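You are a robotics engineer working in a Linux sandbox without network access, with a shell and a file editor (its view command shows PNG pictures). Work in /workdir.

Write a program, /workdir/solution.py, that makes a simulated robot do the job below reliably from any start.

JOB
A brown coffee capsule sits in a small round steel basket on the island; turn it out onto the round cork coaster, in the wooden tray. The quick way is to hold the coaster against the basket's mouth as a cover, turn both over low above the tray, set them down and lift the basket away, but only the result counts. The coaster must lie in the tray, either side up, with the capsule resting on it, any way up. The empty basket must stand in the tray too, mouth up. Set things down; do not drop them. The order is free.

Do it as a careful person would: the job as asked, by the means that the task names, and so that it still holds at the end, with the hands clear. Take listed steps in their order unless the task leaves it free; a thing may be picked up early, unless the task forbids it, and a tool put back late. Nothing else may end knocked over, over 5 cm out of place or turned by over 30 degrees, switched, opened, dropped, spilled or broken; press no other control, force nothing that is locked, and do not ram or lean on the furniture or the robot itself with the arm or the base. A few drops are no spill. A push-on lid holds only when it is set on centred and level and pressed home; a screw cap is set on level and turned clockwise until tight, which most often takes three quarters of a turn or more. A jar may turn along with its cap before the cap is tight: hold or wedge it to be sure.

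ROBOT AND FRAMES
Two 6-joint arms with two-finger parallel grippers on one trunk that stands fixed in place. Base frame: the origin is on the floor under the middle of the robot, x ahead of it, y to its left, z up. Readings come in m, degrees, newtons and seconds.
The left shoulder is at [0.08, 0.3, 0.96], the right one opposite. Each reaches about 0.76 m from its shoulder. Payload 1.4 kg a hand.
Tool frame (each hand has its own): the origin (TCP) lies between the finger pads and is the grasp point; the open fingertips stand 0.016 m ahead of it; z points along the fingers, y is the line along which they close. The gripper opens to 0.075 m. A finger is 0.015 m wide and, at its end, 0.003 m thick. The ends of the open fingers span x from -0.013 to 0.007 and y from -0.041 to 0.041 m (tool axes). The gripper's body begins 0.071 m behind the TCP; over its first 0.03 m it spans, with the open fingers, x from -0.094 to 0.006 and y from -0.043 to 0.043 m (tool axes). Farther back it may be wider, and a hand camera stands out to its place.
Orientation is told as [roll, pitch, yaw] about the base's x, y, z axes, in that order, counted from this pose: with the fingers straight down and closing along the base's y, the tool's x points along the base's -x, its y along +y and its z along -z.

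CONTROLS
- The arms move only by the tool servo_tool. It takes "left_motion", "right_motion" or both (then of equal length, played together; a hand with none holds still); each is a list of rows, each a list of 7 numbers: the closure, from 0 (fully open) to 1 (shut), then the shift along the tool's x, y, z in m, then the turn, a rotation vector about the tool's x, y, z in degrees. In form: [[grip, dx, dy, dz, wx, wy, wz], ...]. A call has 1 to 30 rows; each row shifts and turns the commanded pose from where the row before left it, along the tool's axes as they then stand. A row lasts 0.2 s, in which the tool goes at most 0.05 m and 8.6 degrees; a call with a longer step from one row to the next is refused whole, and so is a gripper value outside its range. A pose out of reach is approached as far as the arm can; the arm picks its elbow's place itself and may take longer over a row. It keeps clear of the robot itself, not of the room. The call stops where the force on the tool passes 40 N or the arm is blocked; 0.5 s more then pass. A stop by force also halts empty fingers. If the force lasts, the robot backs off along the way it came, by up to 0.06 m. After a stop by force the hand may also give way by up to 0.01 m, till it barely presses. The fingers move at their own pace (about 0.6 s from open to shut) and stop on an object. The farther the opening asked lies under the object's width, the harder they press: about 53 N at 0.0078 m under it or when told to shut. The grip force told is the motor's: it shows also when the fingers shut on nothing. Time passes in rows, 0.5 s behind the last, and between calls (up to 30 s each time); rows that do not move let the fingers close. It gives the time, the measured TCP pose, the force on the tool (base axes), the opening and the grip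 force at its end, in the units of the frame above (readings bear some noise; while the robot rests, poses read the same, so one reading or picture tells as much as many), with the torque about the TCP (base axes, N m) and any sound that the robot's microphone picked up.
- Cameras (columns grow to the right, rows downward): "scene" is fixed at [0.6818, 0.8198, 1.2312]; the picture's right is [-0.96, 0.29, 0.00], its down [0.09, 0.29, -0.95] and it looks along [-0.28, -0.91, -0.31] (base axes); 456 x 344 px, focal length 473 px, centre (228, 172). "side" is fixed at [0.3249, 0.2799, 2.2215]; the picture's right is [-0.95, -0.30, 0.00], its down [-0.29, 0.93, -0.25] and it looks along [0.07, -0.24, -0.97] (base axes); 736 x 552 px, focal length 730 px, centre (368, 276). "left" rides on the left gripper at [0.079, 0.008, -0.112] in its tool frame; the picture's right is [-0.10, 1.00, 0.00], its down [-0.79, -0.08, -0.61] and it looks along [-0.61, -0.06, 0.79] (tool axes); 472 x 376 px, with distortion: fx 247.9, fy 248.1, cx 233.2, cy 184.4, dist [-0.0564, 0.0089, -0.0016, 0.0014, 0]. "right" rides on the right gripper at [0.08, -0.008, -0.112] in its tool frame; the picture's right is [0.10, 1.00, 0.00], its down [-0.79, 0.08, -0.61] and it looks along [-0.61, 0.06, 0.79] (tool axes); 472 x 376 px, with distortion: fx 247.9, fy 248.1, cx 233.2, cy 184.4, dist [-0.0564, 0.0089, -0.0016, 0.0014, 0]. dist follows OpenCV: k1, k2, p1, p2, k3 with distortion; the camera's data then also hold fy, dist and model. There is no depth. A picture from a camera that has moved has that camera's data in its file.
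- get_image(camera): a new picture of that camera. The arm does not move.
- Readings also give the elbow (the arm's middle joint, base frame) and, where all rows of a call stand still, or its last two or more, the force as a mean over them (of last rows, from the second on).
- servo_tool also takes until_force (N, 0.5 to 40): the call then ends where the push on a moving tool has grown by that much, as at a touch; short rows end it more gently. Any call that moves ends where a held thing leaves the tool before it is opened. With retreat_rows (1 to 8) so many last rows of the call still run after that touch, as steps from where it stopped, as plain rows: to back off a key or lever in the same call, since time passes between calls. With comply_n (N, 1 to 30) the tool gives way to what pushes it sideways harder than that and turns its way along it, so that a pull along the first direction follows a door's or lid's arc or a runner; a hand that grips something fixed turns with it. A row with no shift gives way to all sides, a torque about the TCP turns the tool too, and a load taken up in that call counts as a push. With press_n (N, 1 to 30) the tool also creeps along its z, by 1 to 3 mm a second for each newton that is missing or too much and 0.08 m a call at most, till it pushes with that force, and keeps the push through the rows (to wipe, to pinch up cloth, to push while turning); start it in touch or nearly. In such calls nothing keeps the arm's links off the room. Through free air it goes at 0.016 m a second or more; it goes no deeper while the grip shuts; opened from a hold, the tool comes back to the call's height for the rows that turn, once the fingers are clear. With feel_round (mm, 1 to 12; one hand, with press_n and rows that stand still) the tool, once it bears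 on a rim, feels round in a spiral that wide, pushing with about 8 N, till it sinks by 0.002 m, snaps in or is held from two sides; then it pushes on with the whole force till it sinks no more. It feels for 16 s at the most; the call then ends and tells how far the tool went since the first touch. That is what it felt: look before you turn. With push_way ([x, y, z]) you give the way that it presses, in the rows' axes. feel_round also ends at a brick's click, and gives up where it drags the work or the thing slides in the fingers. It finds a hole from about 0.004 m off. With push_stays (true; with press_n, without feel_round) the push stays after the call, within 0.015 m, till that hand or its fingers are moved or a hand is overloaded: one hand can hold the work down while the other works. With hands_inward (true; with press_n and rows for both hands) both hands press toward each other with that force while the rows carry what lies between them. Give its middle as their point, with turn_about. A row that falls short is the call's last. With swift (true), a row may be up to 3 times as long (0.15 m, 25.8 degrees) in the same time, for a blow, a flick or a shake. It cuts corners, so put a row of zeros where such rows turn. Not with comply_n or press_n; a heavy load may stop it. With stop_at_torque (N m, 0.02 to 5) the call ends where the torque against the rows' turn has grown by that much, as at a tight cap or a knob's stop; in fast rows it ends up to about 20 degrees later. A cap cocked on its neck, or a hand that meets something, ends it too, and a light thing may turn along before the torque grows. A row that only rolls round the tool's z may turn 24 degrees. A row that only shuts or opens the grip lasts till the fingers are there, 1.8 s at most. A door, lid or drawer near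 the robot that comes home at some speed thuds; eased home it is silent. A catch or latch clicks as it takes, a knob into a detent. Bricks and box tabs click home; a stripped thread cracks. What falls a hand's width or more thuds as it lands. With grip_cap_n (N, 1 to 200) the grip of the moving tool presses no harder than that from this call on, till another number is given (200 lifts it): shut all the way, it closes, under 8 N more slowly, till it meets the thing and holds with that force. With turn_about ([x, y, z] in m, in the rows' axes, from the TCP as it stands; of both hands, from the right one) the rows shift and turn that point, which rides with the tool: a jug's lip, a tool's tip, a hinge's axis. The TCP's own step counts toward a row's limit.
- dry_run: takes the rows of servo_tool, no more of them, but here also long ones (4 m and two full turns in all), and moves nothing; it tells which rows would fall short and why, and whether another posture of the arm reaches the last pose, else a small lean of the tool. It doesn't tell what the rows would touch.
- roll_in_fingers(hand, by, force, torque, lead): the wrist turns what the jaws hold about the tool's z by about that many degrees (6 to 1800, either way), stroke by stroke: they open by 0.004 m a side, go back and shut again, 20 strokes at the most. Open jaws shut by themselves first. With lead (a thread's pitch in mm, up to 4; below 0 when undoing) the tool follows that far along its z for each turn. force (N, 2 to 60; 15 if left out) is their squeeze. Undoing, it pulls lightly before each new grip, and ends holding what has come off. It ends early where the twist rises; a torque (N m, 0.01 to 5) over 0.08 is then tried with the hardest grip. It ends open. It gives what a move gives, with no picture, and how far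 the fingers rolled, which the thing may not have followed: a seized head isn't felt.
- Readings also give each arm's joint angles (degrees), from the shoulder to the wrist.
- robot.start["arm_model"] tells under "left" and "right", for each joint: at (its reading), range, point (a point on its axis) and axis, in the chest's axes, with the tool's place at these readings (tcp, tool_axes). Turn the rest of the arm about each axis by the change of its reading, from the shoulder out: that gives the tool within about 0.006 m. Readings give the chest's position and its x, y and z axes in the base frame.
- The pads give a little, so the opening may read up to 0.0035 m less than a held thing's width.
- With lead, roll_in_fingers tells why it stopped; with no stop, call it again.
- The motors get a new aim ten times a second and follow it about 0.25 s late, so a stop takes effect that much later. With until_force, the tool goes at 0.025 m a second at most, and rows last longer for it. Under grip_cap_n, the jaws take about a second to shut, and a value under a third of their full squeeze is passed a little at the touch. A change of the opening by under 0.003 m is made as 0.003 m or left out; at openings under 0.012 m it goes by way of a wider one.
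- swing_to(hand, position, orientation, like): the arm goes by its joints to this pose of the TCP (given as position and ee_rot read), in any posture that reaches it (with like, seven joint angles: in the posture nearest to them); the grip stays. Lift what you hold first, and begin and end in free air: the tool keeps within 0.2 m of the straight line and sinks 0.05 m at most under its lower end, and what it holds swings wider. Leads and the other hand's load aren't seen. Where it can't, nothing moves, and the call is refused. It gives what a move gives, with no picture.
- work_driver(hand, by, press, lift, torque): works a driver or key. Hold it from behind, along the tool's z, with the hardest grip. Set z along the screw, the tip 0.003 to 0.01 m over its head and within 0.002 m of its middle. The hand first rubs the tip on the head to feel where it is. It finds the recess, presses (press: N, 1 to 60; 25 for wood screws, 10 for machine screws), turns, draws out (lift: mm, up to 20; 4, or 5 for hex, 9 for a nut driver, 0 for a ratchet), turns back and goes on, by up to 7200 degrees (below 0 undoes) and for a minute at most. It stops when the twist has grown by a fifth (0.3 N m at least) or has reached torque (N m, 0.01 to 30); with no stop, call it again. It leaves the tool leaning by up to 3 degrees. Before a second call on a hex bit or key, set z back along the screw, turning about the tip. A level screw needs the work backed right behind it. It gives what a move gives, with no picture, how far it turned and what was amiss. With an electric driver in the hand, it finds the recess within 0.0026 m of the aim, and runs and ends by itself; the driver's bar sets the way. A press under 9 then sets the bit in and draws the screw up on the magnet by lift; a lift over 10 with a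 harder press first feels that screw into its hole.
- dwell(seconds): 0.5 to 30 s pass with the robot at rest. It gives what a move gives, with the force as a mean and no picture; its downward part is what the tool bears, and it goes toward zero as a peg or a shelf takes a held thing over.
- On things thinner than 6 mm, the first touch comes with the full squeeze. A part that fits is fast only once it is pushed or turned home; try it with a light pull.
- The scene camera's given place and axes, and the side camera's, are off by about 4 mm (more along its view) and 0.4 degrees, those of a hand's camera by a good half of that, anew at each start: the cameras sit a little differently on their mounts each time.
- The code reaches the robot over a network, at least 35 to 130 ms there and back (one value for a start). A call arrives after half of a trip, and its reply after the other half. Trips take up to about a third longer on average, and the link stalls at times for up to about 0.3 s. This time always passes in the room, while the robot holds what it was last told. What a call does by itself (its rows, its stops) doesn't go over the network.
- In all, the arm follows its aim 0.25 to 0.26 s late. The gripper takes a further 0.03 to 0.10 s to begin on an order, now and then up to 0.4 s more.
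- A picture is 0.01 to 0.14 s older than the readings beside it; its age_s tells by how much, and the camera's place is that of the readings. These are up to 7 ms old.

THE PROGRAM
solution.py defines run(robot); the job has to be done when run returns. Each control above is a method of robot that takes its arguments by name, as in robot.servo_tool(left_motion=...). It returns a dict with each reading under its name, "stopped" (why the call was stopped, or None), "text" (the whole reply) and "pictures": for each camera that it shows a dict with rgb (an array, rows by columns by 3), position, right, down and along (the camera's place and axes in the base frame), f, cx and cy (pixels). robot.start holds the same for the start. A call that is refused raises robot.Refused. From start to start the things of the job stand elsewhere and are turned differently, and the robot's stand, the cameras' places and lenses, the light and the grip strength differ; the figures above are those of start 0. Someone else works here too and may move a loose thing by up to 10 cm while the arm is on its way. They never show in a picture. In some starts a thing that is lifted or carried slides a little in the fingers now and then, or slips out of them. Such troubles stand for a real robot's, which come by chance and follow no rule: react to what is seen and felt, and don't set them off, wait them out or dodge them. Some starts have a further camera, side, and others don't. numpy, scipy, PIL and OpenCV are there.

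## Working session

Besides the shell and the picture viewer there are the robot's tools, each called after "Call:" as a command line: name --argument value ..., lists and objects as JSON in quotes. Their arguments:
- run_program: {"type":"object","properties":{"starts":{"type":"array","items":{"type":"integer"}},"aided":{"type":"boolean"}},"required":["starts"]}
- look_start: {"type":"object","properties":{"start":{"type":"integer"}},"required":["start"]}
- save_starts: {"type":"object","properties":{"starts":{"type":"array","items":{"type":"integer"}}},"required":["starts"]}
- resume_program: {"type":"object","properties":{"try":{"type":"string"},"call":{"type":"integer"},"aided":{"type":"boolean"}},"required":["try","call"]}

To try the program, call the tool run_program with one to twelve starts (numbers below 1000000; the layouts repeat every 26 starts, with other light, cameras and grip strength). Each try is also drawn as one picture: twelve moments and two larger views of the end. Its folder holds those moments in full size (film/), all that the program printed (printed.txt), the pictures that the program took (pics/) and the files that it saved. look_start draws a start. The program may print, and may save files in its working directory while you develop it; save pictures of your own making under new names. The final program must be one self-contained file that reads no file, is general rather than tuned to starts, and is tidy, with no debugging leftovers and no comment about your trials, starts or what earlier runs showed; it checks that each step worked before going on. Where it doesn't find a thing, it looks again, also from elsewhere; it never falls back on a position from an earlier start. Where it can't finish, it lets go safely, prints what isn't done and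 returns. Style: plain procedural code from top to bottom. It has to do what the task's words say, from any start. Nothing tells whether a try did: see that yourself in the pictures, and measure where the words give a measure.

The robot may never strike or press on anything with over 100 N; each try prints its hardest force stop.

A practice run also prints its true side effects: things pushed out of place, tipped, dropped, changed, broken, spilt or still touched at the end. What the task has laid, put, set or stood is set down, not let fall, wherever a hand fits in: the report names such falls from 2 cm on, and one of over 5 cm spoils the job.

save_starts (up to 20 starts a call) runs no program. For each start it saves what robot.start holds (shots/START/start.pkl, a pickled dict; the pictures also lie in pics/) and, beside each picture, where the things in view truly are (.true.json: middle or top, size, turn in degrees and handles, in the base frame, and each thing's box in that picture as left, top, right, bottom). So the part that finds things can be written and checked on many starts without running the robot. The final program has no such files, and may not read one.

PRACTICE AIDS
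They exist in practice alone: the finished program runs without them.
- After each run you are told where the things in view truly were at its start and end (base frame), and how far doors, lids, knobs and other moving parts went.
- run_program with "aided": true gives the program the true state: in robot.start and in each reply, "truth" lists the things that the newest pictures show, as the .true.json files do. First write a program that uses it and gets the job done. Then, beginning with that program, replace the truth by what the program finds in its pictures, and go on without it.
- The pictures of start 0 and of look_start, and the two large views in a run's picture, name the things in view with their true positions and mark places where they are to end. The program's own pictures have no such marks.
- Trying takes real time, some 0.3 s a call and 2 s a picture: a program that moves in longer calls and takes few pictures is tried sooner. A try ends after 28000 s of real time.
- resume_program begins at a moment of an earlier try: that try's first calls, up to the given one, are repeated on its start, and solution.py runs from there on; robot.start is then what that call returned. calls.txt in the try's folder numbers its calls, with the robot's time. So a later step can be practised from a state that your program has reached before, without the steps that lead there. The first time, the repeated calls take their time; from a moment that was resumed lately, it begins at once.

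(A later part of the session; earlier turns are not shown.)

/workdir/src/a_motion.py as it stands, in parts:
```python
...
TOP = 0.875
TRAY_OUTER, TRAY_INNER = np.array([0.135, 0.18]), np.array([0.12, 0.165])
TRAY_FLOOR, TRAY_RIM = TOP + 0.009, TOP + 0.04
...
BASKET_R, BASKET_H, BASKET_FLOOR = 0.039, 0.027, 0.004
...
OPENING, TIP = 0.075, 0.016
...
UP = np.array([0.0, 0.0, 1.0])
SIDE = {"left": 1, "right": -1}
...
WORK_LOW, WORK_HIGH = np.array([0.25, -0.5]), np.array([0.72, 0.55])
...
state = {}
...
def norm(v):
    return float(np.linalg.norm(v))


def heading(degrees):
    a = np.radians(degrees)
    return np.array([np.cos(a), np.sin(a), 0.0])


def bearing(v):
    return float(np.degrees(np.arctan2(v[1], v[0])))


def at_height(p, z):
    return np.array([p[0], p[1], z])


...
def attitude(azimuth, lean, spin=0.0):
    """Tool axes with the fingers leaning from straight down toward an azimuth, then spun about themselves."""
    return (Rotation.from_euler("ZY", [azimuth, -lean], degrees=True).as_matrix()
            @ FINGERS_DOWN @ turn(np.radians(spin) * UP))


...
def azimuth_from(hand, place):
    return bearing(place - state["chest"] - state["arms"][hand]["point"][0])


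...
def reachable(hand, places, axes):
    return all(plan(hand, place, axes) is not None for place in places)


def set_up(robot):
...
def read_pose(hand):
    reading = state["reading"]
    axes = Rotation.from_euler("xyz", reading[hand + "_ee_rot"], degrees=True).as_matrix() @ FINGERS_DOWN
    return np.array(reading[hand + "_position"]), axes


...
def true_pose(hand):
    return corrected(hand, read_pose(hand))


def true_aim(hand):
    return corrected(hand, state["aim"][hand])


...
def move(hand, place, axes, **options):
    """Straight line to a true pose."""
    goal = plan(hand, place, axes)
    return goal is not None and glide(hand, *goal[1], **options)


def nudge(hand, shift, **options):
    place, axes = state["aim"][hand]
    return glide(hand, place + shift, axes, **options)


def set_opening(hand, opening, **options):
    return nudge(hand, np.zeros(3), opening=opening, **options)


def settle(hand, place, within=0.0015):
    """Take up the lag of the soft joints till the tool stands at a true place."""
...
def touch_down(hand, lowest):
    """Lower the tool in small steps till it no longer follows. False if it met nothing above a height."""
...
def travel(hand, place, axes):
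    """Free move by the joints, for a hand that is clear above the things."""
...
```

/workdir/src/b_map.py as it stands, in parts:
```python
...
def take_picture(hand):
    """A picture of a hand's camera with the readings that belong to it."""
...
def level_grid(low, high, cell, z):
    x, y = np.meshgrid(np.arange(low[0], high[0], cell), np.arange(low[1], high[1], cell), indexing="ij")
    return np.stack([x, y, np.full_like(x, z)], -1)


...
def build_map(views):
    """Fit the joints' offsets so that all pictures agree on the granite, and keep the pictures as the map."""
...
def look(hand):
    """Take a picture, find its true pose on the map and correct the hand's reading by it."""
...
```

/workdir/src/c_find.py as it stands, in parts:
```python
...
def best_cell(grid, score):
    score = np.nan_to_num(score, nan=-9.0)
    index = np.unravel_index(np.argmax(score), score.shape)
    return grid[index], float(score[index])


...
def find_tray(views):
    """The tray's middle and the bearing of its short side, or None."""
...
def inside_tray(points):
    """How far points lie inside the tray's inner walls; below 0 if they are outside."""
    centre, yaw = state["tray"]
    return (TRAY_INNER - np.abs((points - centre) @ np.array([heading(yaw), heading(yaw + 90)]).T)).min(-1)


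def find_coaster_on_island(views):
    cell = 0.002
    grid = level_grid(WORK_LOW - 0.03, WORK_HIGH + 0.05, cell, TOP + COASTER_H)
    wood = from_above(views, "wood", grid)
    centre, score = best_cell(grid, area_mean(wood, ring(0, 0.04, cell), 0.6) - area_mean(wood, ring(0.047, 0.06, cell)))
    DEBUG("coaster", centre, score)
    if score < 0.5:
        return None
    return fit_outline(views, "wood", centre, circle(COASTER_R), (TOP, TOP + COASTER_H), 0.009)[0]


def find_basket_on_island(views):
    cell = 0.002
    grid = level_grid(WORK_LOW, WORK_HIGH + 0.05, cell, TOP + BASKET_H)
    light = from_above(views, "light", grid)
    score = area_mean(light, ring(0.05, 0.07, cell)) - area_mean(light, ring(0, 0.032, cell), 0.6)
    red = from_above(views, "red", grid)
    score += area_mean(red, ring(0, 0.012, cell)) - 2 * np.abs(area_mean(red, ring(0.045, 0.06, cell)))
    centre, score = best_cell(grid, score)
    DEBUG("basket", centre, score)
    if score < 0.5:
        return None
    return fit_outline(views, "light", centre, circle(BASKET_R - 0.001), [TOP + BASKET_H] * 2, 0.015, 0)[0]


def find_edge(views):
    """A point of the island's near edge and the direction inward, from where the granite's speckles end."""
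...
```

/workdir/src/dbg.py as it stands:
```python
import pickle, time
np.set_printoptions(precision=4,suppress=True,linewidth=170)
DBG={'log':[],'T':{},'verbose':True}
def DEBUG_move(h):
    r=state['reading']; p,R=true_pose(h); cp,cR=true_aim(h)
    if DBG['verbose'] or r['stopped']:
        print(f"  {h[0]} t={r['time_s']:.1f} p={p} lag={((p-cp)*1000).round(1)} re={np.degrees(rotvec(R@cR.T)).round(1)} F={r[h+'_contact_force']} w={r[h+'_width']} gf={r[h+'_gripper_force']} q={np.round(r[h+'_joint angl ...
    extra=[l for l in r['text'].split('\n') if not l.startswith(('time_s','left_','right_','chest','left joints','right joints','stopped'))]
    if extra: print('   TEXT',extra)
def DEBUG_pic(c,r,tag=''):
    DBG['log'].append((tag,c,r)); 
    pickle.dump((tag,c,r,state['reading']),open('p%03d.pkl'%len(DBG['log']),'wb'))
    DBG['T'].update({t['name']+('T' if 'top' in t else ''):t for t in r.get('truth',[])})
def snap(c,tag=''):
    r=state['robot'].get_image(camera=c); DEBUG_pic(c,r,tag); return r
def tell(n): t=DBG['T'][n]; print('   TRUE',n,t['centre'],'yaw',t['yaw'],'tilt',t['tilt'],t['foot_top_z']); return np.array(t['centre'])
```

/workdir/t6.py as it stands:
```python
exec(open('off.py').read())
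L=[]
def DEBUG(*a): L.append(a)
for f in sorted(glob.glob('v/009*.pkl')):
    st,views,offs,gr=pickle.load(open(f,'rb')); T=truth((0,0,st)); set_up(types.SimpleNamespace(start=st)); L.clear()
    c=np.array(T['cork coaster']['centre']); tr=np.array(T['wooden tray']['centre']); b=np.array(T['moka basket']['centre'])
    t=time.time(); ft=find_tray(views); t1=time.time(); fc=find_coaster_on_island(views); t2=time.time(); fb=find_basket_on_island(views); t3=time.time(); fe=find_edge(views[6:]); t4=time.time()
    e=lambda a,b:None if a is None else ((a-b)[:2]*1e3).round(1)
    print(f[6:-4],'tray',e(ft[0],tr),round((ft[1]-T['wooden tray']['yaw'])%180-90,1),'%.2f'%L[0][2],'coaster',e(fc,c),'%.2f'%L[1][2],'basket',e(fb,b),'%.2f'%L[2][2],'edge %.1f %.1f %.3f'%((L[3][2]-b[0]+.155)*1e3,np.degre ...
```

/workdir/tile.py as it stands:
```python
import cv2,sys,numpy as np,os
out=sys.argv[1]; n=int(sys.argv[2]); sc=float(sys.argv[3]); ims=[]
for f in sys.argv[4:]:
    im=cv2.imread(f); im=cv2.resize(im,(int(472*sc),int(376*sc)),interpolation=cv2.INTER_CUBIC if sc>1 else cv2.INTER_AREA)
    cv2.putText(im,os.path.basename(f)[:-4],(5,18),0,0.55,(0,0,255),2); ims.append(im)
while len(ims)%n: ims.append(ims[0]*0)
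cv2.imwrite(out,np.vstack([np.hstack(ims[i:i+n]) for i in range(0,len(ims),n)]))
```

View /workdir/v/t.png

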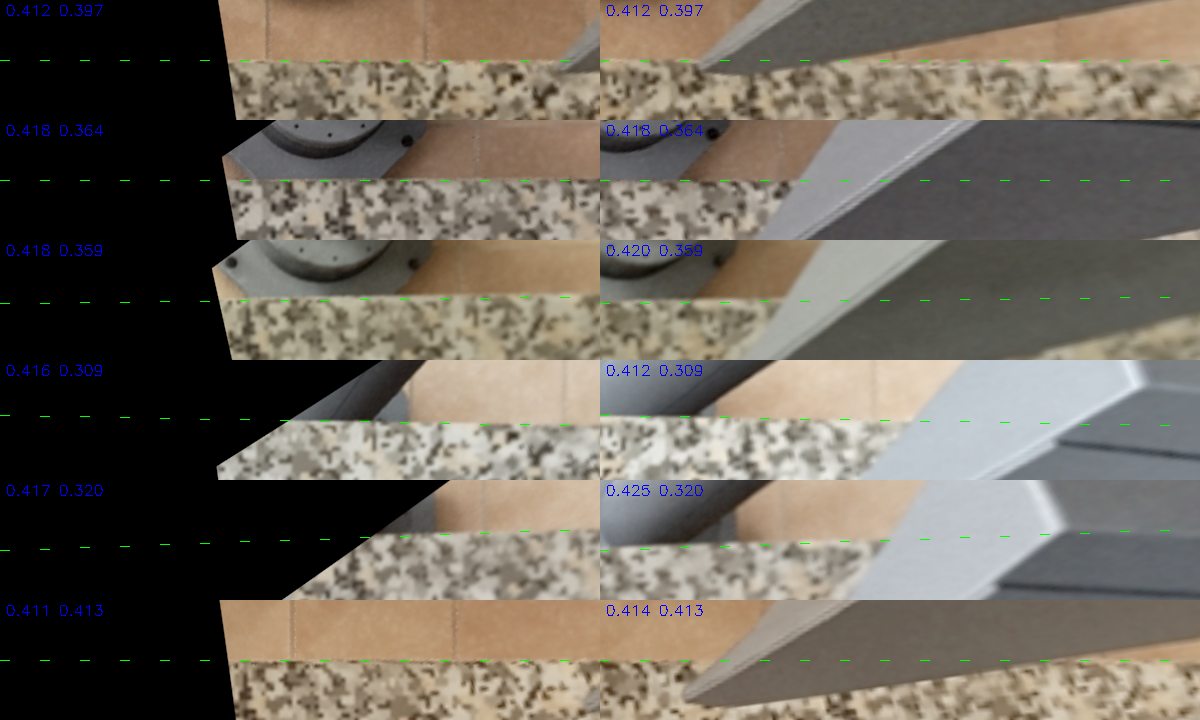

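```bash
cd /workdir && python3 - <<'E'
s=open('src/c_find.py').read()
s=s.replace('''    grid = level_grid(WORK_LOW, WORK_HIGH + 0.05, cell, TOP + BASKET_H)''','''    grid = level_grid(WORK_LOW, WORK_HIGH + 0.07, cell, TOP + BASKET_H)''')
s=s.replace('''    centre, score = best_cell(grid, score)
    DEBUG("basket"''','''    possible = (inside_edge(grid) > 0.01) & (grid[..., 0] < WORK_HIGH[0]) & (inside_tray(grid) < -0.04)
    centre, score = best_cell(grid, np.where(possible, score, np.nan))
    DEBUG("basket"''')
s=s.replace('''def find_coaster_on_island''','''def inside_edge(points):
    point, inward = state["edge"]
    return (points - point) @ inward


def find_coaster_on_island''')
open('src/c_find.py','w').write(s)
s=open('t6.py').read()
s=s.replace("t=time.time(); ft=","state['edge']=find_edge(views[6:]); L.clear(); t=time.time(); state['tray']=ft=").replace('+.155','+.15')
open('t6.py','w').write(s)
E
python3 t6.py | cut -d' ' -f1,2- | sed 's/tray.*coaster/ coaster/'
cat >> src/dbg.py <<'E'
def DEBUG(*a): print('   D',*[np.round(x,4) if isinstance(x,(float,np.ndarray,np.floating)) else x for x in a])
E
cat > e5.py <<'E'
HOVER=TOP+.1
def park(h):
    s=SIDE[h]; p=true_pose(h)[0]
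    if p[2]<HOVER-.01: nudge(h,(HOVER-p[2])*UP)
    travel(h,np.array([.24,s*.52,1.04]),attitude(s*45,20)); set_opening(h,OPENING)
def survey():
    for h in SIDE:
        p=read_pose(h)[0]
        if p[2]<1: nudge(h,(.99-p[2])*UP,step=.04)
    views=[]
    for h,s in SIDE.items():
        for x,y,az,lean,spin in [(.36,.33,0,14,0),(.38,.08,20,18,0),(.45,.16,20,26,70),(.45,.38,-5,20,90)]:
            travel(h,np.array([x,s*y,1.05]),attitude(-s*az,lean,s*spin)); views.append(take_picture(h))
        park(h)
    build_map(views)
    state['edge']=find_edge(views[6:]); state['tray']=find_tray(views)
    return views
def tray_point(p,margin):
    c,yaw=state['tray']; A=np.array([heading(yaw),heading(yaw+90)])
    return at_height(c+np.clip(A@(p-c),margin-TRAY_INNER,TRAY_INNER-margin)@A,TRAY_FLOOR)
def basket_to_tray(b):
    spot=tray_point(np.array([.06,-.3,0]),.07)
    for lean,h in [(l,h) for l in (10,15,20,25,30,35,40) for h in ('right','left')]:
        az=-45*SIDE[h]; az2=azimuth_from(h,spot)
        if reachable(h,[at_height(b,z)+.038*heading(az+90)+.01*heading(az) for z in (.9,HOVER)],attitude(az,lean)) and reachable(h,[at_height(spot,z)+.038*heading(az2+90)+.01*heading(az2) for z in (.9,HOVER)],attitude(az2,lean)): break
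    print('basket',h,lean,az2); R=attitude(az,lean); R2=attitude(az2,lean)
    travel(h,at_height(b,HOVER),R); v=look(h); print('matched',v['matched'],state['rest'][h]); b=find_basket_on_island([v]); print(b); tell('moka basket')
    off=lambda a:.038*heading(a+90)-.006*np.sin(np.radians(lean))*heading(a)
    z=TOP+.012+TIP*np.cos(np.radians(lean))+.005*np.sin(np.radians(lean))
    g=at_height(b+off(az),z)
    move(h,g+.035*UP,R,opening=.022); settle(h,g+.035*UP); snap(h)
    nudge(h,-.035*UP,step=.008); settle(h,g); snap(h)
    set_opening(h,0,grip_cap_n=30); snap(h); tell('moka basket')
    move(h,g+.06*UP,R,step=.01); snap(h); tell('moka basket'); tell('coffee capsule')
    g2=at_height(spot+off(az2),z+.009)
    move(h,g2+.051*UP,R2,step=.015); snap(h)
    move(h,g2+.006*UP,R2,step=.01); print('touch',touch_down(h,g2[2]-.015)); snap(h); tell('moka basket')
    set_opening(h,.022); nudge(h,.03*UP,step=.01); move(h,at_height(spot,HOVER+.01),R2,opening=OPENING); look(h); tell('moka basket'); tell('coffee capsule'); print('spot',spot)
    if h=='left': park(h)
    return spot
def pull(c,goal):
    h='right'; d=at_height(goal-c,0); u=d/norm(d); az=bearing(-u)
    for lean in (20,30,10,0,-10):
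        R=attitude(az,lean)
        if reachable(h,[at_height(c-.06*u,.89),at_height(c-.06*u,HOVER),at_height(goal-.025*u,.89)],R): break
    print('pull',c,goal,lean)
    travel(h,at_height(c-.02*u,HOVER),R); v=look(h); print('matched',v['matched'],state['rest'][h]); c=find_coaster_on_island([v]); print(c); tell('cork coaster')
    d=at_height(goal-c,0); u=d/norm(d)
    tipoff=R@[-.003,0,TIP]
    start=at_height(c-.057*u,TOP)-tipoff
    move(h,start+.03*UP,R,opening=.049); move(h,start+.008*UP,R,step=.008); print('touch',touch_down(h,start[2]-.012)); 
    end=at_height(goal-.0425*u,TOP)-tipoff
    z=true_aim(h)[0][2]
    move(h,at_height(end,z),R,step=.007)
    for _ in range(3):
        left=(end-true_pose(h)[0])@u; print('left',left)
        if left<.0015: break
        nudge(h,u*min(left,.012)*.8,step=.003)
    nudge(h,at_height(true_pose(h)[0]-true_aim(h)[0],0)-.008*u+.004*UP,step=.01); nudge(h,(HOVER-true_pose(h)[0][2])*UP,opening=OPENING)
def look_along_edge(y):
    h='right'; p,n=state['edge']; e=p+(y-p[1])*heading(bearing(n)+90)
    travel(h,at_height(e+.06*n+[0,.0,0],HOVER+.01),attitude(0,15,-90)); v=look(h); print('matched',v['matched'],state['rest'][h],'cam',v['place'])
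    state['edge']=find_edge([v]); c=find_coaster_on_island([v]); print('inside',inside_edge(c),c); tell('cork coaster'); return c
def coaster_to_edge(c):
    p,n=state['edge']
    for i in range(4):
        y=np.clip(c[1],-.22,-.14); across=abs(y-c[1])>.03
        if not across and inside_edge(c)<.016: break
        goal=np.array([c[0],y if across else c[1],0]); goal=goal+n*((.06 if across else .012)-inside_edge(goal))
        pull(c,goal); c=look_along_edge(goal[1])
    park('right'); return c
def coaster_to_tray(c,bspot):
    h='left'; p,n=state['edge']; al=20; op=.045
    for az in (-30,-35,-40,-45):
        R=attitude(az,90-al,-90); f=heading(az)
        if reachable(h,[at_height(c-f*d,z) for d,z in ((.02,.89),(.085,.89),(.085,HOVER))],R): break
    print('pinch az',az)
    travel(h,at_height(c-.04*f+[0.05,.1,0],1.02),attitude(az,45,-45))
    travel(h,at_height(c-.08*f,HOVER),R); set_opening(h,op); v=look(h); print('matched',v['matched'],state['rest'][h]); c2=find_coaster_on_island([v]); print(c,c2)
    ca,sa=np.cos(np.radians(al)),np.sin(np.radians(al))
    tip=lambda R,o:R@[-.003,0,TIP]+R[:,1]*np.sign(-R[2,1])*o/2
    reach=(inside_edge(c)+.004+.0075*abs(np.cross(f,n)[2]))/(f@n)
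    g=at_height(c-reach*f,TOP-.012)-tip(R,op); print('depth',.042-reach)
    move(h,g-.04*f+.03*UP,R); move(h,g-.04*f,R,step=.01); settle(h,g-.04*f); snap(h); snap('scene')
    nudge(h,.04*f,step=.006); settle(h,g); snap(h); tell('cork coaster')
    rise=.012+(.042+reach)*sa-(op-.007)/2*ca
    nudge(h,rise*UP+.004*UP,step=.005); snap(h); tell('cork coaster')
    nudge(h,.003*UP,opening=0.0,step=.0005,grip_cap_n=30); set_opening(h,0); snap(h); tell('cork coaster')
    def held(far,az,al):
        R=attitude(az,90-al,-90); return far-R@[-.003,0,TIP+.042+reach],R
    c1=at_height(c+.11*n+[0,.02,0],TOP+.018); move(h,*held(c1,az,26),step=.015); snap(h); tell('cork coaster')
    tc,yaw=state['tray']; spot=tray_point(tc+[0.02,.05,0],.08); az2=azimuth_from(h,spot)
    move(h,*held(at_height(c1,TRAY_RIM+.018),az,26),step=.015)
    far=spot+.042*heading(az2)
    print(move(h,*held(at_height(far,TRAY_RIM+.018),az2,28),step=.025)); snap(h); tell('cork coaster')
    print(move(h,*held(far+.002*UP,az2,36),step=.008)); snap(h); snap('scene'); tell('cork coaster')
    R=attitude(az2,45,-90); f=heading(az2)
    nudge(h,0*UP,opening=.02)
    print(move(h,spot-(reach+.003)*f+.004*UP-tip(R,.04),R,opening=.04,step=.005)); snap(h); tell('cork coaster')
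    nudge(h,-.035*f,step=.005); snap(h); tell('cork coaster'); print('spot',spot)
    nudge(h,(HOVER-true_pose(h)[0][2])*UP)
    for q in (spot,bspot):
        travel(h,at_height(q,HOVER+.01),attitude(azimuth_from(h,q),15)); set_opening(h,OPENING); v=look(h); print('matched',v['matched'],state['rest'][h])
    return spot
def capsule(bspot,spot):
    h='left'; k=tell('coffee capsule')+state['shift']; R=attitude(azimuth_from(h,k),12)
    g=at_height(k,TRAY_FLOOR+.004+.026-.015)-R@[-.003,0,TIP-.004]+.004*UP
    move(h,g+.035*UP,R,opening=.04); settle(h,g+.035*UP); snap(h); nudge(h,-.035*UP,step=.008); settle(h,g); snap(h)
    set_opening(h,0,grip_cap_n=6); snap(h); nudge(h,.038*UP,step=.008); snap(h); tell('coffee capsule')
    g2=g+at_height(spot-k,.003)
    move(h,g2+.033*UP,R,step=.015); move(h,g2+.006*UP,R,step=.008); print(touch_down(h,g2[2]-.012)); snap(h)
    set_opening(h,.05); nudge(h,.08*UP); set_opening(h,OPENING); look(h); tell('coffee capsule')
def run(robot):
    set_up(robot); DBG['verbose']=False; DEBUG_pic('start',robot.start)
    views=survey(); c=find_coaster_on_island(views); b=find_basket_on_island(views)
    state['shift']=at_height(b-tell('moka basket'),0); DBG['verbose']=True
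    bspot=basket_to_tray(b)
    c=coaster_to_edge(c)
    spot=coaster_to_tray(c,bspot)
    capsule(bspot,spot); park('left')
E
cat src/a_motion.py src/b_map.py src/c_find.py src/dbg.py e5.py > solution.py
```

```text
start0  coaster [-12.5   1.1] 0.96 basket [-12.4   1.6] 1.54 edge -12.5 0.0 0.094 [0.8 0.1 0.3 0.1]
start1  coaster [2.8 0.1] 0.99 basket [3. 1.] 1.50 edge 4.5 0.0 0.089 [0.8 0.1 0.2 0.1]
start12  coaster [-3.  5.] 0.94 basket [-5.   2.9] 1.50 edge -1.5 -0.7 0.072 [0.8 0.1 0.2 0.1]
start13  coaster [-3.6 -2.2] 0.94 basket [-1.6 -1.6] 1.59 edge -0.5 1.0 0.061 [0.8 0.1 0.2 0.1]
start15  coaster [6.  5.9] 0.94 basket [0.3 7.9] 1.34 edge 9.5 -2.1 0.052 [0.8 0.1 0.2 0.1]
start16  coaster [5.  0.9] 0.91 basket [ 3.6 -0.4] 1.61 edge 3.5 0.0 0.108 [0.8 0.1 0.2 0.1]
start19  coaster [ 5.  -4.7] 0.97 basket [ 5.8 -4.4] 1.50 edge 7.5 0.3 0.058 [0.8 0.1 0.2 0.1]
start2  coaster [8.2 3.8] 0.96 basket [5.6 4.5] 1.39 edge 10.5 -0.7 0.073 [0.8 0.1 0.2 0.1]
start25  coaster [-1.  -2.4] 0.97 basket [-1.  -3.6] 1.63 edge 0.5 0.3 0.076 [0.8 0.1 0.2 0.1]
start4  coaster [11.5 15.3] 0.94 basket [ 6.3 14.4] 1.27 edge 15.5 -2.4 0.068 [0.8 0.1 0.2 0.1]
start6  coaster [5.3 3.1] 0.98 basket [4.5 3. ] 1.53 edge 7.5 0.0 0.057 [0.8 0.1 0.2 0.1]
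start8  coaster [6.5 6.1] 0.97 basket [4.9 5.9] 1.30 edge 7.5 -0.7 0.103 [0.8 0.1 0.2 0.1]
```

Call:
run_program --starts '[13]' --aided true

```text
start 13: the program ran to its end; ended at 180 s after 150 calls; force stops 0; side effects: none; picture: runs/010_start13/film.png
truly, at the start (base frame, m): cork coaster middle [0.505, -0.284, 0.878], turned -115.0 degrees; wooden tray top [0.46, 0.2, 0.884], turned -90.0 degrees; coffee capsule middle [0.46, -0.12, 0.892], turned -90.0 degrees; moka basket middle [0.46, -0.12, 0.888], turned -90.0 degrees; wooden tray middle [0.46, 0.2, 0.895], turned -90.0 degrees; egg middle [0.683, -0.317, 0.9], turned 167.0 degrees; egg middle [0.695, -0.373, 0.9], turned 157.0 degrees; earthenware dish middle [0.7, -0.34, 0.891], turned 85.0 degrees; teaspoon middle [0.68, -0.5, 0.877], turned -21.0 degrees; egg middle [0.732, -0.325, 0.901], turned -50.0 degrees
truly, at the end (base frame, m): cork coaster middle [0.485, 0.25, 0.887], turned -79.0 degrees; wooden tray top [0.46, 0.2, 0.884], turned -90.0 degrees; coffee capsule middle [0.48, 0.244, 0.904], turned -94.0 degrees; moka basket middle [0.416, 0.106, 0.897], turned -108.0 degrees; wooden tray middle [0.46, 0.2, 0.895], turned -90.0 degrees
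0 83 57 89  2] 
  l t=162.2 p=[0.4146 0.1108 0.9127] lag=[-1.  -0.3  3. ] re=[-0.2 -0.4 -0.2] F=[0.0, -0.4, 1.8] w=0.0257 gf=9.5 q=[28 29  0 83 57 89  2] 
  l t=163.8 p=[0.4131 0.1116 0.9417] lag=[-2.3  0.4 -5.9] re=[ 0.3  0.6 -0.2] F=[0.6, -0.6, -1.5] w=0.0257 gf=9.4 q=[28 29  0 76 65 89  2] 
   TRUE coffee capsule [0.416, 0.105, 0.93] yaw -95.0 tilt 1 [0.916, 0.943]
  l t=166.6 p=[0.477  0.2494 0.9502] lag=[-1.2 -1.7  0.2] re=[ 0.5 -0.4  0.2] F=[-7.0, -0.5, -2.0] w=0.0257 gf=8.9 q=[  7  33   0  68  69  86 -17] 
  l t=167.9 p=[0.4769 0.2504 0.927 ] lag=[-1.2 -0.7  4. ] re=[ 0.5 -0.4  0.1] F=[1.5, -1.1, 1.4] w=0.0257 gf=9.7 q=[  7  33   0  74  63  86 -18] 
  l t=168.7 p=[0.4773 0.2502 0.924 ] lag=[-0.8 -0.9  4. ] re=[ 0.5 -0.5  0.1] F=[2.6, -0.8, 2.6] w=0.0257 gf=8.8 q=[  7  33   0  74  62  86 -18] 
  l t=169.5 p=[0.4769 0.2505 0.9213] lag=[-1.2 -0.6  4.3] re=[ 0.5 -0.4  0.1] F=[1.0, -1.4, 3.0] w=0.0257 gf=8.7 q=[  7  33   0  75  62  86 -18] 
  l t=170.2 p=[0.4774 0.2505 0.919 ] lag=[-0.7 -0.6  5. ] re=[ 0.5 -0.6  0.1] F=[2.5, -0.9, 1.7] w=0.0257 gf=9.9 q=[  7  33   0  75  61  86 -18] 
  l t=171.0 p=[0.4772 0.2508 0.9165] lag=[-1.  -0.3  5.5] re=[ 0.5 -0.6  0.1] F=[0.0, 0.1, 2.0] w=0.0257 gf=9.1 q=[  7  33   0  76  61  86 -18] 
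  l t=171.7 p=[0.4773 0.2506 0.915 ] lag=[-0.9 -0.5  7. ] re=[ 0.5 -0.6  0.1] F=[-2.4, -1.0, 2.1] w=0.0257 gf=9.8 q=[  7  33   0  76  60  86 -18] 
  l t=172.5 p=[0.4774 0.2505 0.9148] lag=[-0.8 -0.6  9.8] re=[ 0.4 -0.7  0.1] F=[4.4, -0.9, 6.2] w=0.0257 gf=8.7 q=[  7  33   0  76  60  86 -18] 
  l t=173.2 p=[0.4775 0.2505 0.9153] lag=[-0.7 -0.6  3.5] re=[ 0.4 -0.7  0.1] F=[-4.5, 0.1, -0.4] w=0.0257 gf=9.2 q=[  7  33   0  76  60  86 -18] 
True
  l t=174.3 p=[0.4774 0.2504 0.9152] lag=[-0.8 -0.7  3.4] re=[ 0.3 -0.7  0.2] F=[-1.6, -0.1, 1.5] w=0.0498 gf=0.0 q=[  7  33   0  76  60  86 -18] 
  l t=175.6 p=[0.4756 0.2512 0.9937] lag=[-1.9 -0.   1.9] re=[ 0.4 -0.5  0.2] F=[-8.6, 0.4, -4.6] w=0.0498 gf=0.1 q=[  7  34   0  56  79  86 -18] 
  l t=176.6 p=[0.4752 0.2512 0.9936] lag=[-2.3 -0.   1.8] re=[ 0.4 -0.3  0.2] F=[-5.7, 0.7, -2.5] w=0.0746 gf=0.0 q=[  7  34   0  56  80  86 -18] 
   TRUE coffee capsule [0.48, 0.244, 0.904] yaw -94.0 tilt 0 [0.891, 0.917]
  l t=179.6 p=[0.2399 0.5192 1.0388] lag=[-0.  -0.8 -1. ] re=[-0.1  0.4 -0.5] F=[3.0, 3.3, 3.5] w=0.0746 gf=0.0 q=[-51  -4   0  95  70  88  -4] 
  l t=180.4 p=[0.2399 0.5192 1.0387] lag=[-0.  -0.8 -1.1] re=[-0.1  0.5 -0.5] F=[1.5, 1.7, 1.5] w=0.0746 gf=0.1 q=[-51  -4   0  95  70  88  -4]
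```

```bash
cd /workdir && sed -e 's/ re=\[[^]]*\]//' -e 's/ q=\[[^]]*\]//' runs/010_start13/printed.txt | cut -c1-150 | head -135; ls runs/010_start13/pics
```

```text
   D edge 0.061 0.3095 0.018
   D tray [0.46  0.2   0.905] 0.723 0
   D coaster [ 0.498 -0.284  0.882] 0.9338
   D basket [ 0.454 -0.126  0.902] 1.6006
   TRUE moka basket [0.46, -0.12, 0.888] yaw -90.0 tilt 0 [0.875, 0.902]
basket right 30 49.022499124164185
  r t=35.2 p=[ 0.4567 -0.1241  0.977 ] lag=[-2.1 -2.4  2.8] F=[1.9, 0.6, 1.4] w=0.0749 gf=0.0 
matched 558 [ 0.0021 -0.0022 -0.0003 -0.0032  0.0007 -0.0028]
   D basket [ 0.454 -0.128  0.902] 1.6908
[ 0.4503 -0.133   0.    ]
   TRUE moka basket [0.46, -0.12, 0.888] yaw -90.0 tilt 0 [0.875, 0.902]
  r t=36.7 p=[ 0.4235 -0.1099  0.9344] lag=[ 1.8 -1.5 -3.3] F=[4.9, 2.1, 2.5] w=0.0218 gf=0.1 
  r t=37.4 p=[ 0.4223 -0.1081  0.9375] lag=[ 2.3 -1.  -3.2] F=[-0.8, -1.3, -1.2] w=0.0218 gf=0.1 
  r t=39.0 p=[ 0.4206 -0.1082  0.9122] lag=[ 1.1 -0.8  6.5] F=[-0.4, 0.6, 2.0] w=0.0218 gf=0.1 
  r t=40.0 p=[ 0.4208 -0.1084  0.9044] lag=[ 1.  -0.9  5.7] F=[0.9, 0.4, 3.0] w=0.0218 gf=0.2 
  r t=41.6 p=[ 0.4234 -0.1088  0.9059] lag=[ 3.5 -1.3  7.4] F=[2.2, 1.2, 4.0] w=0.002 gf=28.0 
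   TRUE moka basket [0.454, -0.131, 0.89] yaw -112.0 tilt 3 [0.874, 0.907]
  r t=43.6 p=[ 0.4211 -0.1118  0.9531] lag=[-0.4 -3.3 -9.7] F=[-1.6, 0.0, -4.1] w=0.0017 gf=26.3 
   TRUE moka basket [0.449, -0.133, 0.933] yaw -112.0 tilt 8 [0.913, 0.954]
   TRUE coffee capsule [0.455, -0.128, 0.936] yaw -100.0 tilt 8 [0.921, 0.952]
  r t=47.8 p=[0.3827 0.1267 0.9628] lag=[ 1.4 -0.6  0.2] F=[6.1, 7.0, 3.3] w=0.0017 gf=26.0 
  r t=49.4 p=[0.3831 0.128  0.9207] lag=[1.6 0.7 3.2] F=[6.4, 9.0, 4.3] w=0.0017 gf=26.8 
  r t=50.2 p=[0.3837 0.128  0.9193] lag=[2.2 0.7 4.9] F=[4.0, 6.2, 4.6] w=0.002 gf=27.6 
  r t=51.0 p=[0.3851 0.1281 0.9184] lag=[3.7 0.9 7. ] F=[3.5, 5.7, 4.1] w=0.002 gf=27.7 
  r t=51.7 p=[0.3852 0.1285 0.9176] lag=[3.7 1.3 9.3] F=[2.7, 5.2, 4.2] w=0.002 gf=27.8 
  r t=52.5 p=[0.3853 0.1277 0.9186] lag=[3.9 0.5 4. ] F=[-2.8, -4.2, -0.1] w=0.002 gf=27.8 
touch True
   TRUE moka basket [0.415, 0.106, 0.9] yaw -108.0 tilt 5 [0.882, 0.918]
  r t=54.3 p=[0.3867 0.1277 0.9195] lag=[5.2 0.4 4.9] F=[-1.0, 0.8, 0.0] w=0.0218 gf=0.1 
  r t=55.7 p=[0.3829 0.1257 0.9494] lag=[ 1.1 -2.2  4.6] F=[-4.2, -6.5, -2.1] w=0.0218 gf=0.0 
  r t=56.9 p=[0.4112 0.1049 0.9884] lag=[-0.9  0.3  4.3] F=[-6.2, -8.2, -4.6] w=0.0746 gf=0.0 
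   TRUE moka basket [0.416, 0.106, 0.897] yaw -108.0 tilt 0 [0.884, 0.911]
   TRUE coffee capsule [0.421, 0.11, 0.901] yaw -96.0 tilt 0 [0.888, 0.914]
spot [0.4113 0.1044 0.884 ]
pull [ 0.501  -0.2866  0.    ] [ 0.3694 -0.2176  0.    ] 20
  r t=60.1 p=[ 0.5186 -0.295   0.9697] lag=[-0.3  1.2 -4.7] F=[0.6, -0.6, -1.5] w=0.0746 gf=0.0 
matched 492 [ 0.0019  0.0028  0.0006  0.0045 -0.0018  0.0008]
   D coaster [ 0.5   -0.284  0.882] 0.9899
[ 0.4993 -0.2851  0.    ]
   TRUE cork coaster [0.505, -0.284, 0.878] yaw -115.0 tilt 0 [0.875, 0.882]
  r t=61.7 p=[ 0.5416 -0.3076  0.9253] lag=[-1.3  0.2  7. ] F=[-0.3, 1.1, 1.3] w=0.0508 gf=0.0 
  r t=62.9 p=[ 0.5424 -0.3078  0.9034] lag=[-0.6  0.1  7.2] F=[1.2, 0.8, 2.0] w=0.0479 gf=0.1 
  r t=63.7 p=[ 0.5429 -0.3072  0.9024] lag=[0.  0.7 9.2] F=[0.3, 0.1, 1.8] w=0.0479 gf=0.0 
  r t=64.4 p=[ 0.5424 -0.3075  0.8983] lag=[-0.4  0.4  8.1] F=[0.2, -0.2, 1.2] w=0.0479 gf=0.0 
  r t=65.2 p=[ 0.5423 -0.3075  0.8946] lag=[-0.4  0.4  7.4] F=[0.3, 0.2, 2.3] w=0.0479 gf=0.1 
  r t=66.0 p=[ 0.5416 -0.3073  0.8905] lag=[-1.   0.6  6.2] F=[-6.9, 0.0, 0.8] w=0.0479 gf=0.0 
  r t=66.7 p=[ 0.5421 -0.3076  0.8878] lag=[-0.5  0.3  6.6] F=[-0.4, 0.0, 2.0] w=0.0479 gf=0.0 
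  r t=67.5 p=[ 0.5423 -0.3066  0.8857] lag=[-0.2  1.3  7.5] F=[5.1, 1.3, 3.7] w=0.0479 gf=0.1 
  r t=68.2 p=[ 0.5424 -0.308   0.8852] lag=[-0.1 -0.1 10. ] F=[3.8, 1.0, 5.0] w=0.0479 gf=0.0 
  r t=69.1 p=[ 0.542  -0.3082  0.8854] lag=[-0.5 -0.3  3.2] F=[-9.9, -0.1, -2.2] w=0.0479 gf=0.2 
touch True
  r t=74.2 p=[ 0.4172 -0.238   0.888 ] lag=[16.9 -4.2  7.4] F=[5.4, 1.1, 4.0] w=0.0479 gf=0.0 
left 0.017632756148818044
  r t=75.6 p=[ 0.4078 -0.2332  0.888 ] lag=[15.9 -3.8  7.3] F=[2.0, -2.2, 1.1] w=0.0479 gf=0.2 
left 0.007030703803996659
  r t=76.5 p=[ 0.4028 -0.2305  0.8882] lag=[15.9 -3.6  7.4] F=[4.5, -0.1, 2.7] w=0.0479 gf=0.1 
left 0.0013414159936610236
  r t=77.7 p=[ 0.4035 -0.2334  0.8873] lag=[-6.2  0.5  1.9] F=[-6.3, -0.5, 1.0] w=0.0479 gf=0.1 
  r t=79.3 p=[ 0.4088 -0.2337  0.9647] lag=[-2.7 -0.2 -8.3] F=[-2.7, -1.8, -3.7] w=0.0746 gf=0.0 
  r t=83.2 p=[ 0.3699 -0.2209  0.9823] lag=[ 0.  -2.1 -2. ] F=[3.6, 2.1, 2.3] w=0.0746 gf=0.0 
matched 724 [ 0.0027 -0.0039 -0.001  -0.0019  0.0004 -0.0023] cam [ 0.3502 -0.3036  1.0931]
   D edge 0.0545 0.3105 0.018
   D coaster [ 0.374 -0.218  0.882] 0.9815
inside 0.062452640784402304 [ 0.3729 -0.2154  0.    ]
   TRUE cork coaster [0.376, -0.217, 0.878] yaw -111.0 tilt 0 [0.875, 0.882]
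pull [ 0.3729 -0.2154  0.    ] [ 0.3224 -0.2145  0.    ] 20
  r t=86.8 p=[ 0.3879 -0.2179  0.9732] lag=[-5.3 -2.  -1.2] F=[-3.3, 0.5, -1.1] w=0.0746 gf=0.0 
matched 636 [ 0.0014  0.0015 -0.0005 -0.0001 -0.0038  0.0043]
   D coaster [ 0.372 -0.216  0.882] 0.9751
[ 0.372  -0.2175  0.    ]
   TRUE cork coaster [0.376, -0.217, 0.878] yaw -111.0 tilt 0 [0.875, 0.882]
  r t=88.5 p=[ 0.421  -0.2212  0.9224] lag=[-0.1 -0.1  4.3] F=[-1.0, 0.3, 1.2] w=0.0512 gf=0.0 
  r t=89.7 p=[ 0.421  -0.2232  0.9014] lag=[-0.1 -2.2  5.3] F=[1.8, 2.6, 2.6] w=0.0479 gf=0.0 
  r t=90.4 p=[ 0.4208 -0.223   0.8982] lag=[-0.2 -2.   5.1] F=[0.5, 1.5, 2.6] w=0.0479 gf=0.0 
  r t=91.2 p=[ 0.4209 -0.2226  0.8942] lag=[ 0.  -1.6  4.1] F=[-0.4, 0.0, 1.6] w=0.0479 gf=0.1 
  r t=91.9 p=[ 0.4206 -0.2226  0.8908] lag=[-0.3 -1.5  3.7] F=[-0.6, -0.9, 2.4] w=0.0479 gf=0.0 
  r t=92.7 p=[ 0.4204 -0.2226  0.8873] lag=[-0.4 -1.5  3.1] F=[-2.8, -0.7, 1.5] w=0.0479 gf=0.1 
  r t=93.5 p=[ 0.4211 -0.2224  0.8863] lag=[ 0.4 -1.3  5.2] F=[0.9, -0.3, 4.1] w=0.0479 gf=0.0 
  r t=94.2 p=[ 0.4212 -0.2223  0.8862] lag=[ 0.4 -1.2  8.1] F=[4.5, 0.9, 5.1] w=0.0479 gf=0.1 
  r t=95.0 p=[ 0.421  -0.2224  0.8866] lag=[ 0.3 -1.3  3.4] F=[-0.9, -0.5, 2.1] w=0.0479 gf=0.1 
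touch True
  r t=97.5 p=[ 0.3711 -0.2168  0.8876] lag=[13.9  0.5  5.9] F=[4.1, 0.9, 3.2] w=0.0479 gf=0.1 
left 0.014462311670369007
  r t=98.9 p=[ 0.3622 -0.2162  0.8878] lag=[14.6  0.4  6. ] F=[5.2, 1.1, 2.4] w=0.0479 gf=0.1 
left 0.005553707623108699
  r t=99.8 p=[ 0.3583 -0.216   0.8878] lag=[15.1  0.4  6. ] F=[4.9, 0.6, 1.9] w=0.0479 gf=0.0 
left 0.0016449294315049447
  r t=100.6 p=[ 0.3561 -0.2167  0.8879] lag=[14.3 -0.4  6. ] F=[5.6, 0.7, 2.7] w=0.0479 gf=0.1 
  r t=101.8 p=[ 0.3575 -0.2189  0.8875] lag=[-6.5 -1.9  1. ] F=[-5.7, -0.4, 1.0] w=0.0479 gf=0.1 
  r t=103.3 p=[ 0.3638 -0.2187  0.9676] lag=[-2.1 -2.2 -6.3] F=[-1.5, -0.4, -2.2] w=0.0749 gf=0.1 
  r t=106.5 p=[ 0.3703 -0.2183  0.9814] lag=[-0.6 -2.6 -2.9] F=[1.2, -0.2, -0.4] w=0.0749 gf=0.1 
matched 695 [ 0.0028 -0.0041 -0.0006 -0.0011  0.0006 -0.0027] cam [ 0.351  -0.302   1.0919]
   D edge 0.0744 0.3105 0.018
   D coaster [ 0.324 -0.218  0.882] 0.9296
inside 0.01210605022058209 [ 0.3225 -0.2165  0.    ]
   TRUE cork coaster [0.326, -0.219, 0.878] yaw -104.0 tilt 0 [0.875, 0.882]
  r t=111.2 p=[ 0.2382 -0.5217  1.0353] lag=[-1.6 -1.5 -4. ] F=[3.1, -1.7, -0.4] w=0.0749 gf=0.1 
  r t=112.0 p=[ 0.2383 -0.5216  1.0353] lag=[-1.5 -1.4 -4. ] F=[0.4, 0.2, -0.7] w=0.0749 gf=0.0 
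pinch az -30
  l t=116.6 p=[ 0.3364 -0.0951  1.0181] lag=[-1.4  1.5 -1.8] F=[-1.4, 5.6, -3.1] w=0.0749 gf=0.0 
  l t=118.8 p=[ 0.2535 -0.1769  0.9785] lag=[ 0.3 -0.3  3.4] F=[0.2, -1.4, 2.2] w=0.0749 gf=0.1 
  l t=119.7 p=[ 0.2531 -0.1771  0.9775] lag=[-0.1 -0.5  2.4] F=[-0.3, 0.6, 1.6] w=0.0449 gf=0.0 
matched 0 [0. 0. 0. 0. 0. 0.]
   D coaster [ 0.34  -0.222  0.882] 0.9199
[ 0.3225 -0.2165  0.    ] [ 0.3419 -0.2209  0.    ]
depth 0.019438698719606896
  l t=121.2 p=[ 0.2593 -0.1857  0.9252] lag=[-1.1 -1.5  5.6] F=[-1.0, -0.9, 3.7] w=0.0449 gf=0.0 
  l t=122.3 p=[ 0.2587 -0.1858  0.8935] lag=[-1.7 -1.5  3.9] F=[0.3, -1.5, 2.0] w=0.0449 gf=0.0 
  l t=123.1 p=[ 0.2596 -0.1852  0.8908] lag=[-2.2 -2.2  4.3] F=[-1.6, -1.3, 3.6] w=0.0449 gf=0.1 
  l t=123.9 p=[ 0.2611 -0.1846  0.8907] lag=[-1.5 -2.5  5.1] F=[-0.5, 0.2, 2.0] w=0.0449 gf=0.0 
  l t=125.9 p=[ 0.2946 -0.2016  0.89  ] lag=[-2.6  0.6  4.1] F=[-1.6, 3.2, 0.6] w=0.0449 gf=0.1 
  l t=126.7 p=[ 0.2951 -0.2039  0.8891] lag=[-2.5  0.5  3.5] F=[-1.8, 4.3, 1.7] w=0.0449 gf=0.0 
   TRUE cork coaster [0.326, -0.219, 0.878] yaw -104.0 tilt 0 [0.875, 0.882]
  l t=128.3 p=[ 0.2952 -0.2016  0.8952] lag=[ -2.4   2.7 -10.6] F=[-1.0, 0.8, -2.3] w=0.0449 gf=0.1 
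   TRUE cork coaster [0.326, -0.219, 0.878] yaw -104.0 tilt 0 [0.875, 0.882]
  l t=131.5 p=[ 0.2962 -0.2053  0.9105] lag=[-1.3 -1.1  1.7] F=[-1.1, 0.8, -1.4] w=0.0059 gf=50.6 
  l t=132.2 p=[ 0.2959 -0.2054  0.9106] lag=[-1.6 -1.2  1.8] F=[0.4, 0.0, -1.4] w=0.0059 gf=50.3 
   TRUE cork coaster [0.33, -0.223, 0.891] yaw -103.0 tilt 18 [0.871, 0.911]
  l t=134.0 p=[ 0.3642 -0.1647  0.9205] lag=[-4.1  0.4 -7.8] F=[-0.3, -2.0, -3.3] w=0.0063 gf=28.7 
   TRUE cork coaster [0.395, -0.181, 0.896] yaw -104.0 tilt 26 [0.869, 0.922]
  l t=135.2 p=[ 0.3642 -0.1642  0.9579] lag=[ -4.2   0.9 -10.4] F=[-0.2, -0.3, -3.7] w=0.0063 gf=29.0 
  l t=139.2 p=[0.4501 0.2487 0.9679] lag=[-3.7 -0.3 -2.8] F=[-1.3, -1.4, -0.9] w=0.0063 gf=28.0 
True
   TRUE cork coaster [0.483, 0.248, 0.946] yaw -81.0 tilt 28 [0.919, 0.974]
  l t=140.8 p=[0.4584 0.249  0.9357] lag=[-1.2  0.7  2.3] F=[-3.9, -0.9, 1.9] w=0.0063 gf=28.7 
True
   TRUE cork coaster [0.489, 0.25, 0.91] yaw -82.0 tilt 35 [0.877, 0.942]
  l t=141.9 p=[0.4584 0.2484 0.9337] lag=[-1.3  0.1  0.3] F=[-3.0, 1.7, -0.2] w=0.0201 gf=0.1 
  l t=143.5 p=[0.4579 0.2489 0.9132] lag=[-2.2  0.7 -0.2] F=[-2.4, -0.9, -0.6] w=0.0403 gf=0.0 
True
   TRUE cork coaster [0.485, 0.25, 0.891] yaw -79.0 tilt 5 [0.882, 0.9]
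  l t=145.5 p=[0.4278 0.2529 0.9143] lag=[2.5 0.2 1.2] F=[3.5, -0.3, -0.2] w=0.0403 gf=0.0 
   TRUE cork coaster [0.485, 0.25, 0.887] yaw -79.0 tilt 0 [0.884, 0.891]
spot [0.483  0.2485 0.884 ]
  l t=146.9 p=[0.4214 0.2525 0.9679] lag=[-3.5 -0.2 -5.9] F=[-1.1, -0.4, -2.5] w=0.0403 gf=0.1 
000_left.json
000_left.png
000_right.json
000_right.png
000_scene.json
000_scene.png
000_side.json
000_side.png
003_left.json
003_left.png
005_left.json
005_left.png
008_left.json
008_left.png
010_left.json
010_left.png
015_right.json
015_right.png
017_right.json
017_right.png
020_right.json
020_right.png
022_right.json
022_right.png
028_right.json
028_right.png
031_right.json
031_right.png
034_right.json
034_right.png
037_right.json
037_right.png
039_right.json
039_right.png
042_right.json
042_right.png
048_right.json
048_right.png
053_right.json
053_right.png
056_right.json
056_right.png
076_right.json
076_right.png
079_right.json
079_right.png
099_right.json
099_right.png
107_left.json
107_left.png
112_left.json
112_left.png
113_scene.json
113_scene.png
116_left.json
116_left.png
118_left.json
118_left.png
122_left.json
122_left.png
124_left.json
124_left.png
128_left.json
128_left.png
130_left.json
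130_left.png
131_scene.json
131_scene.png
134_left.json
134_left.png
136_left.json
136_left.png
141_left.json
141_left.png
144_left.json
144_left.png
148_left.json
148_left.png
152_left.json
152_left.png
154_left.json
154_left.png
156_left.json
156_left.png
167_left.json
167_left.png
171_left.json
171_left.png
```

View /workdir/runs/010_start13/film.png

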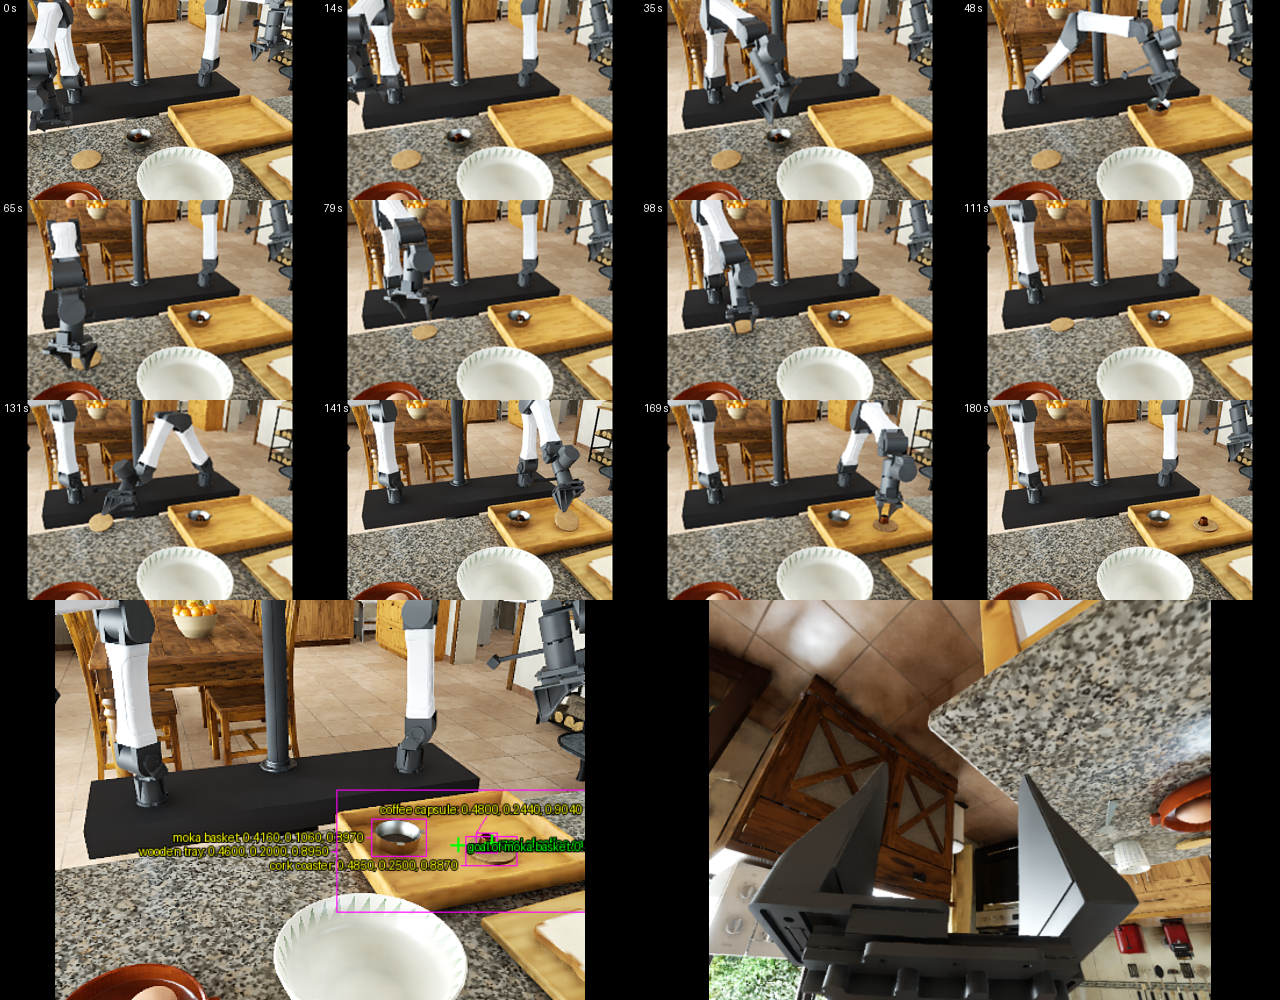

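```bash
cd /workdir && P=runs/010_start13/pics; python3 tile.py v/t.png 4 1 $P/{028,034,037,039,053,056,099}_right.png $P/{107,112,116,122,124,130,136,141,144,148,154,156,171}_left.png
```

```text
(no output)
```

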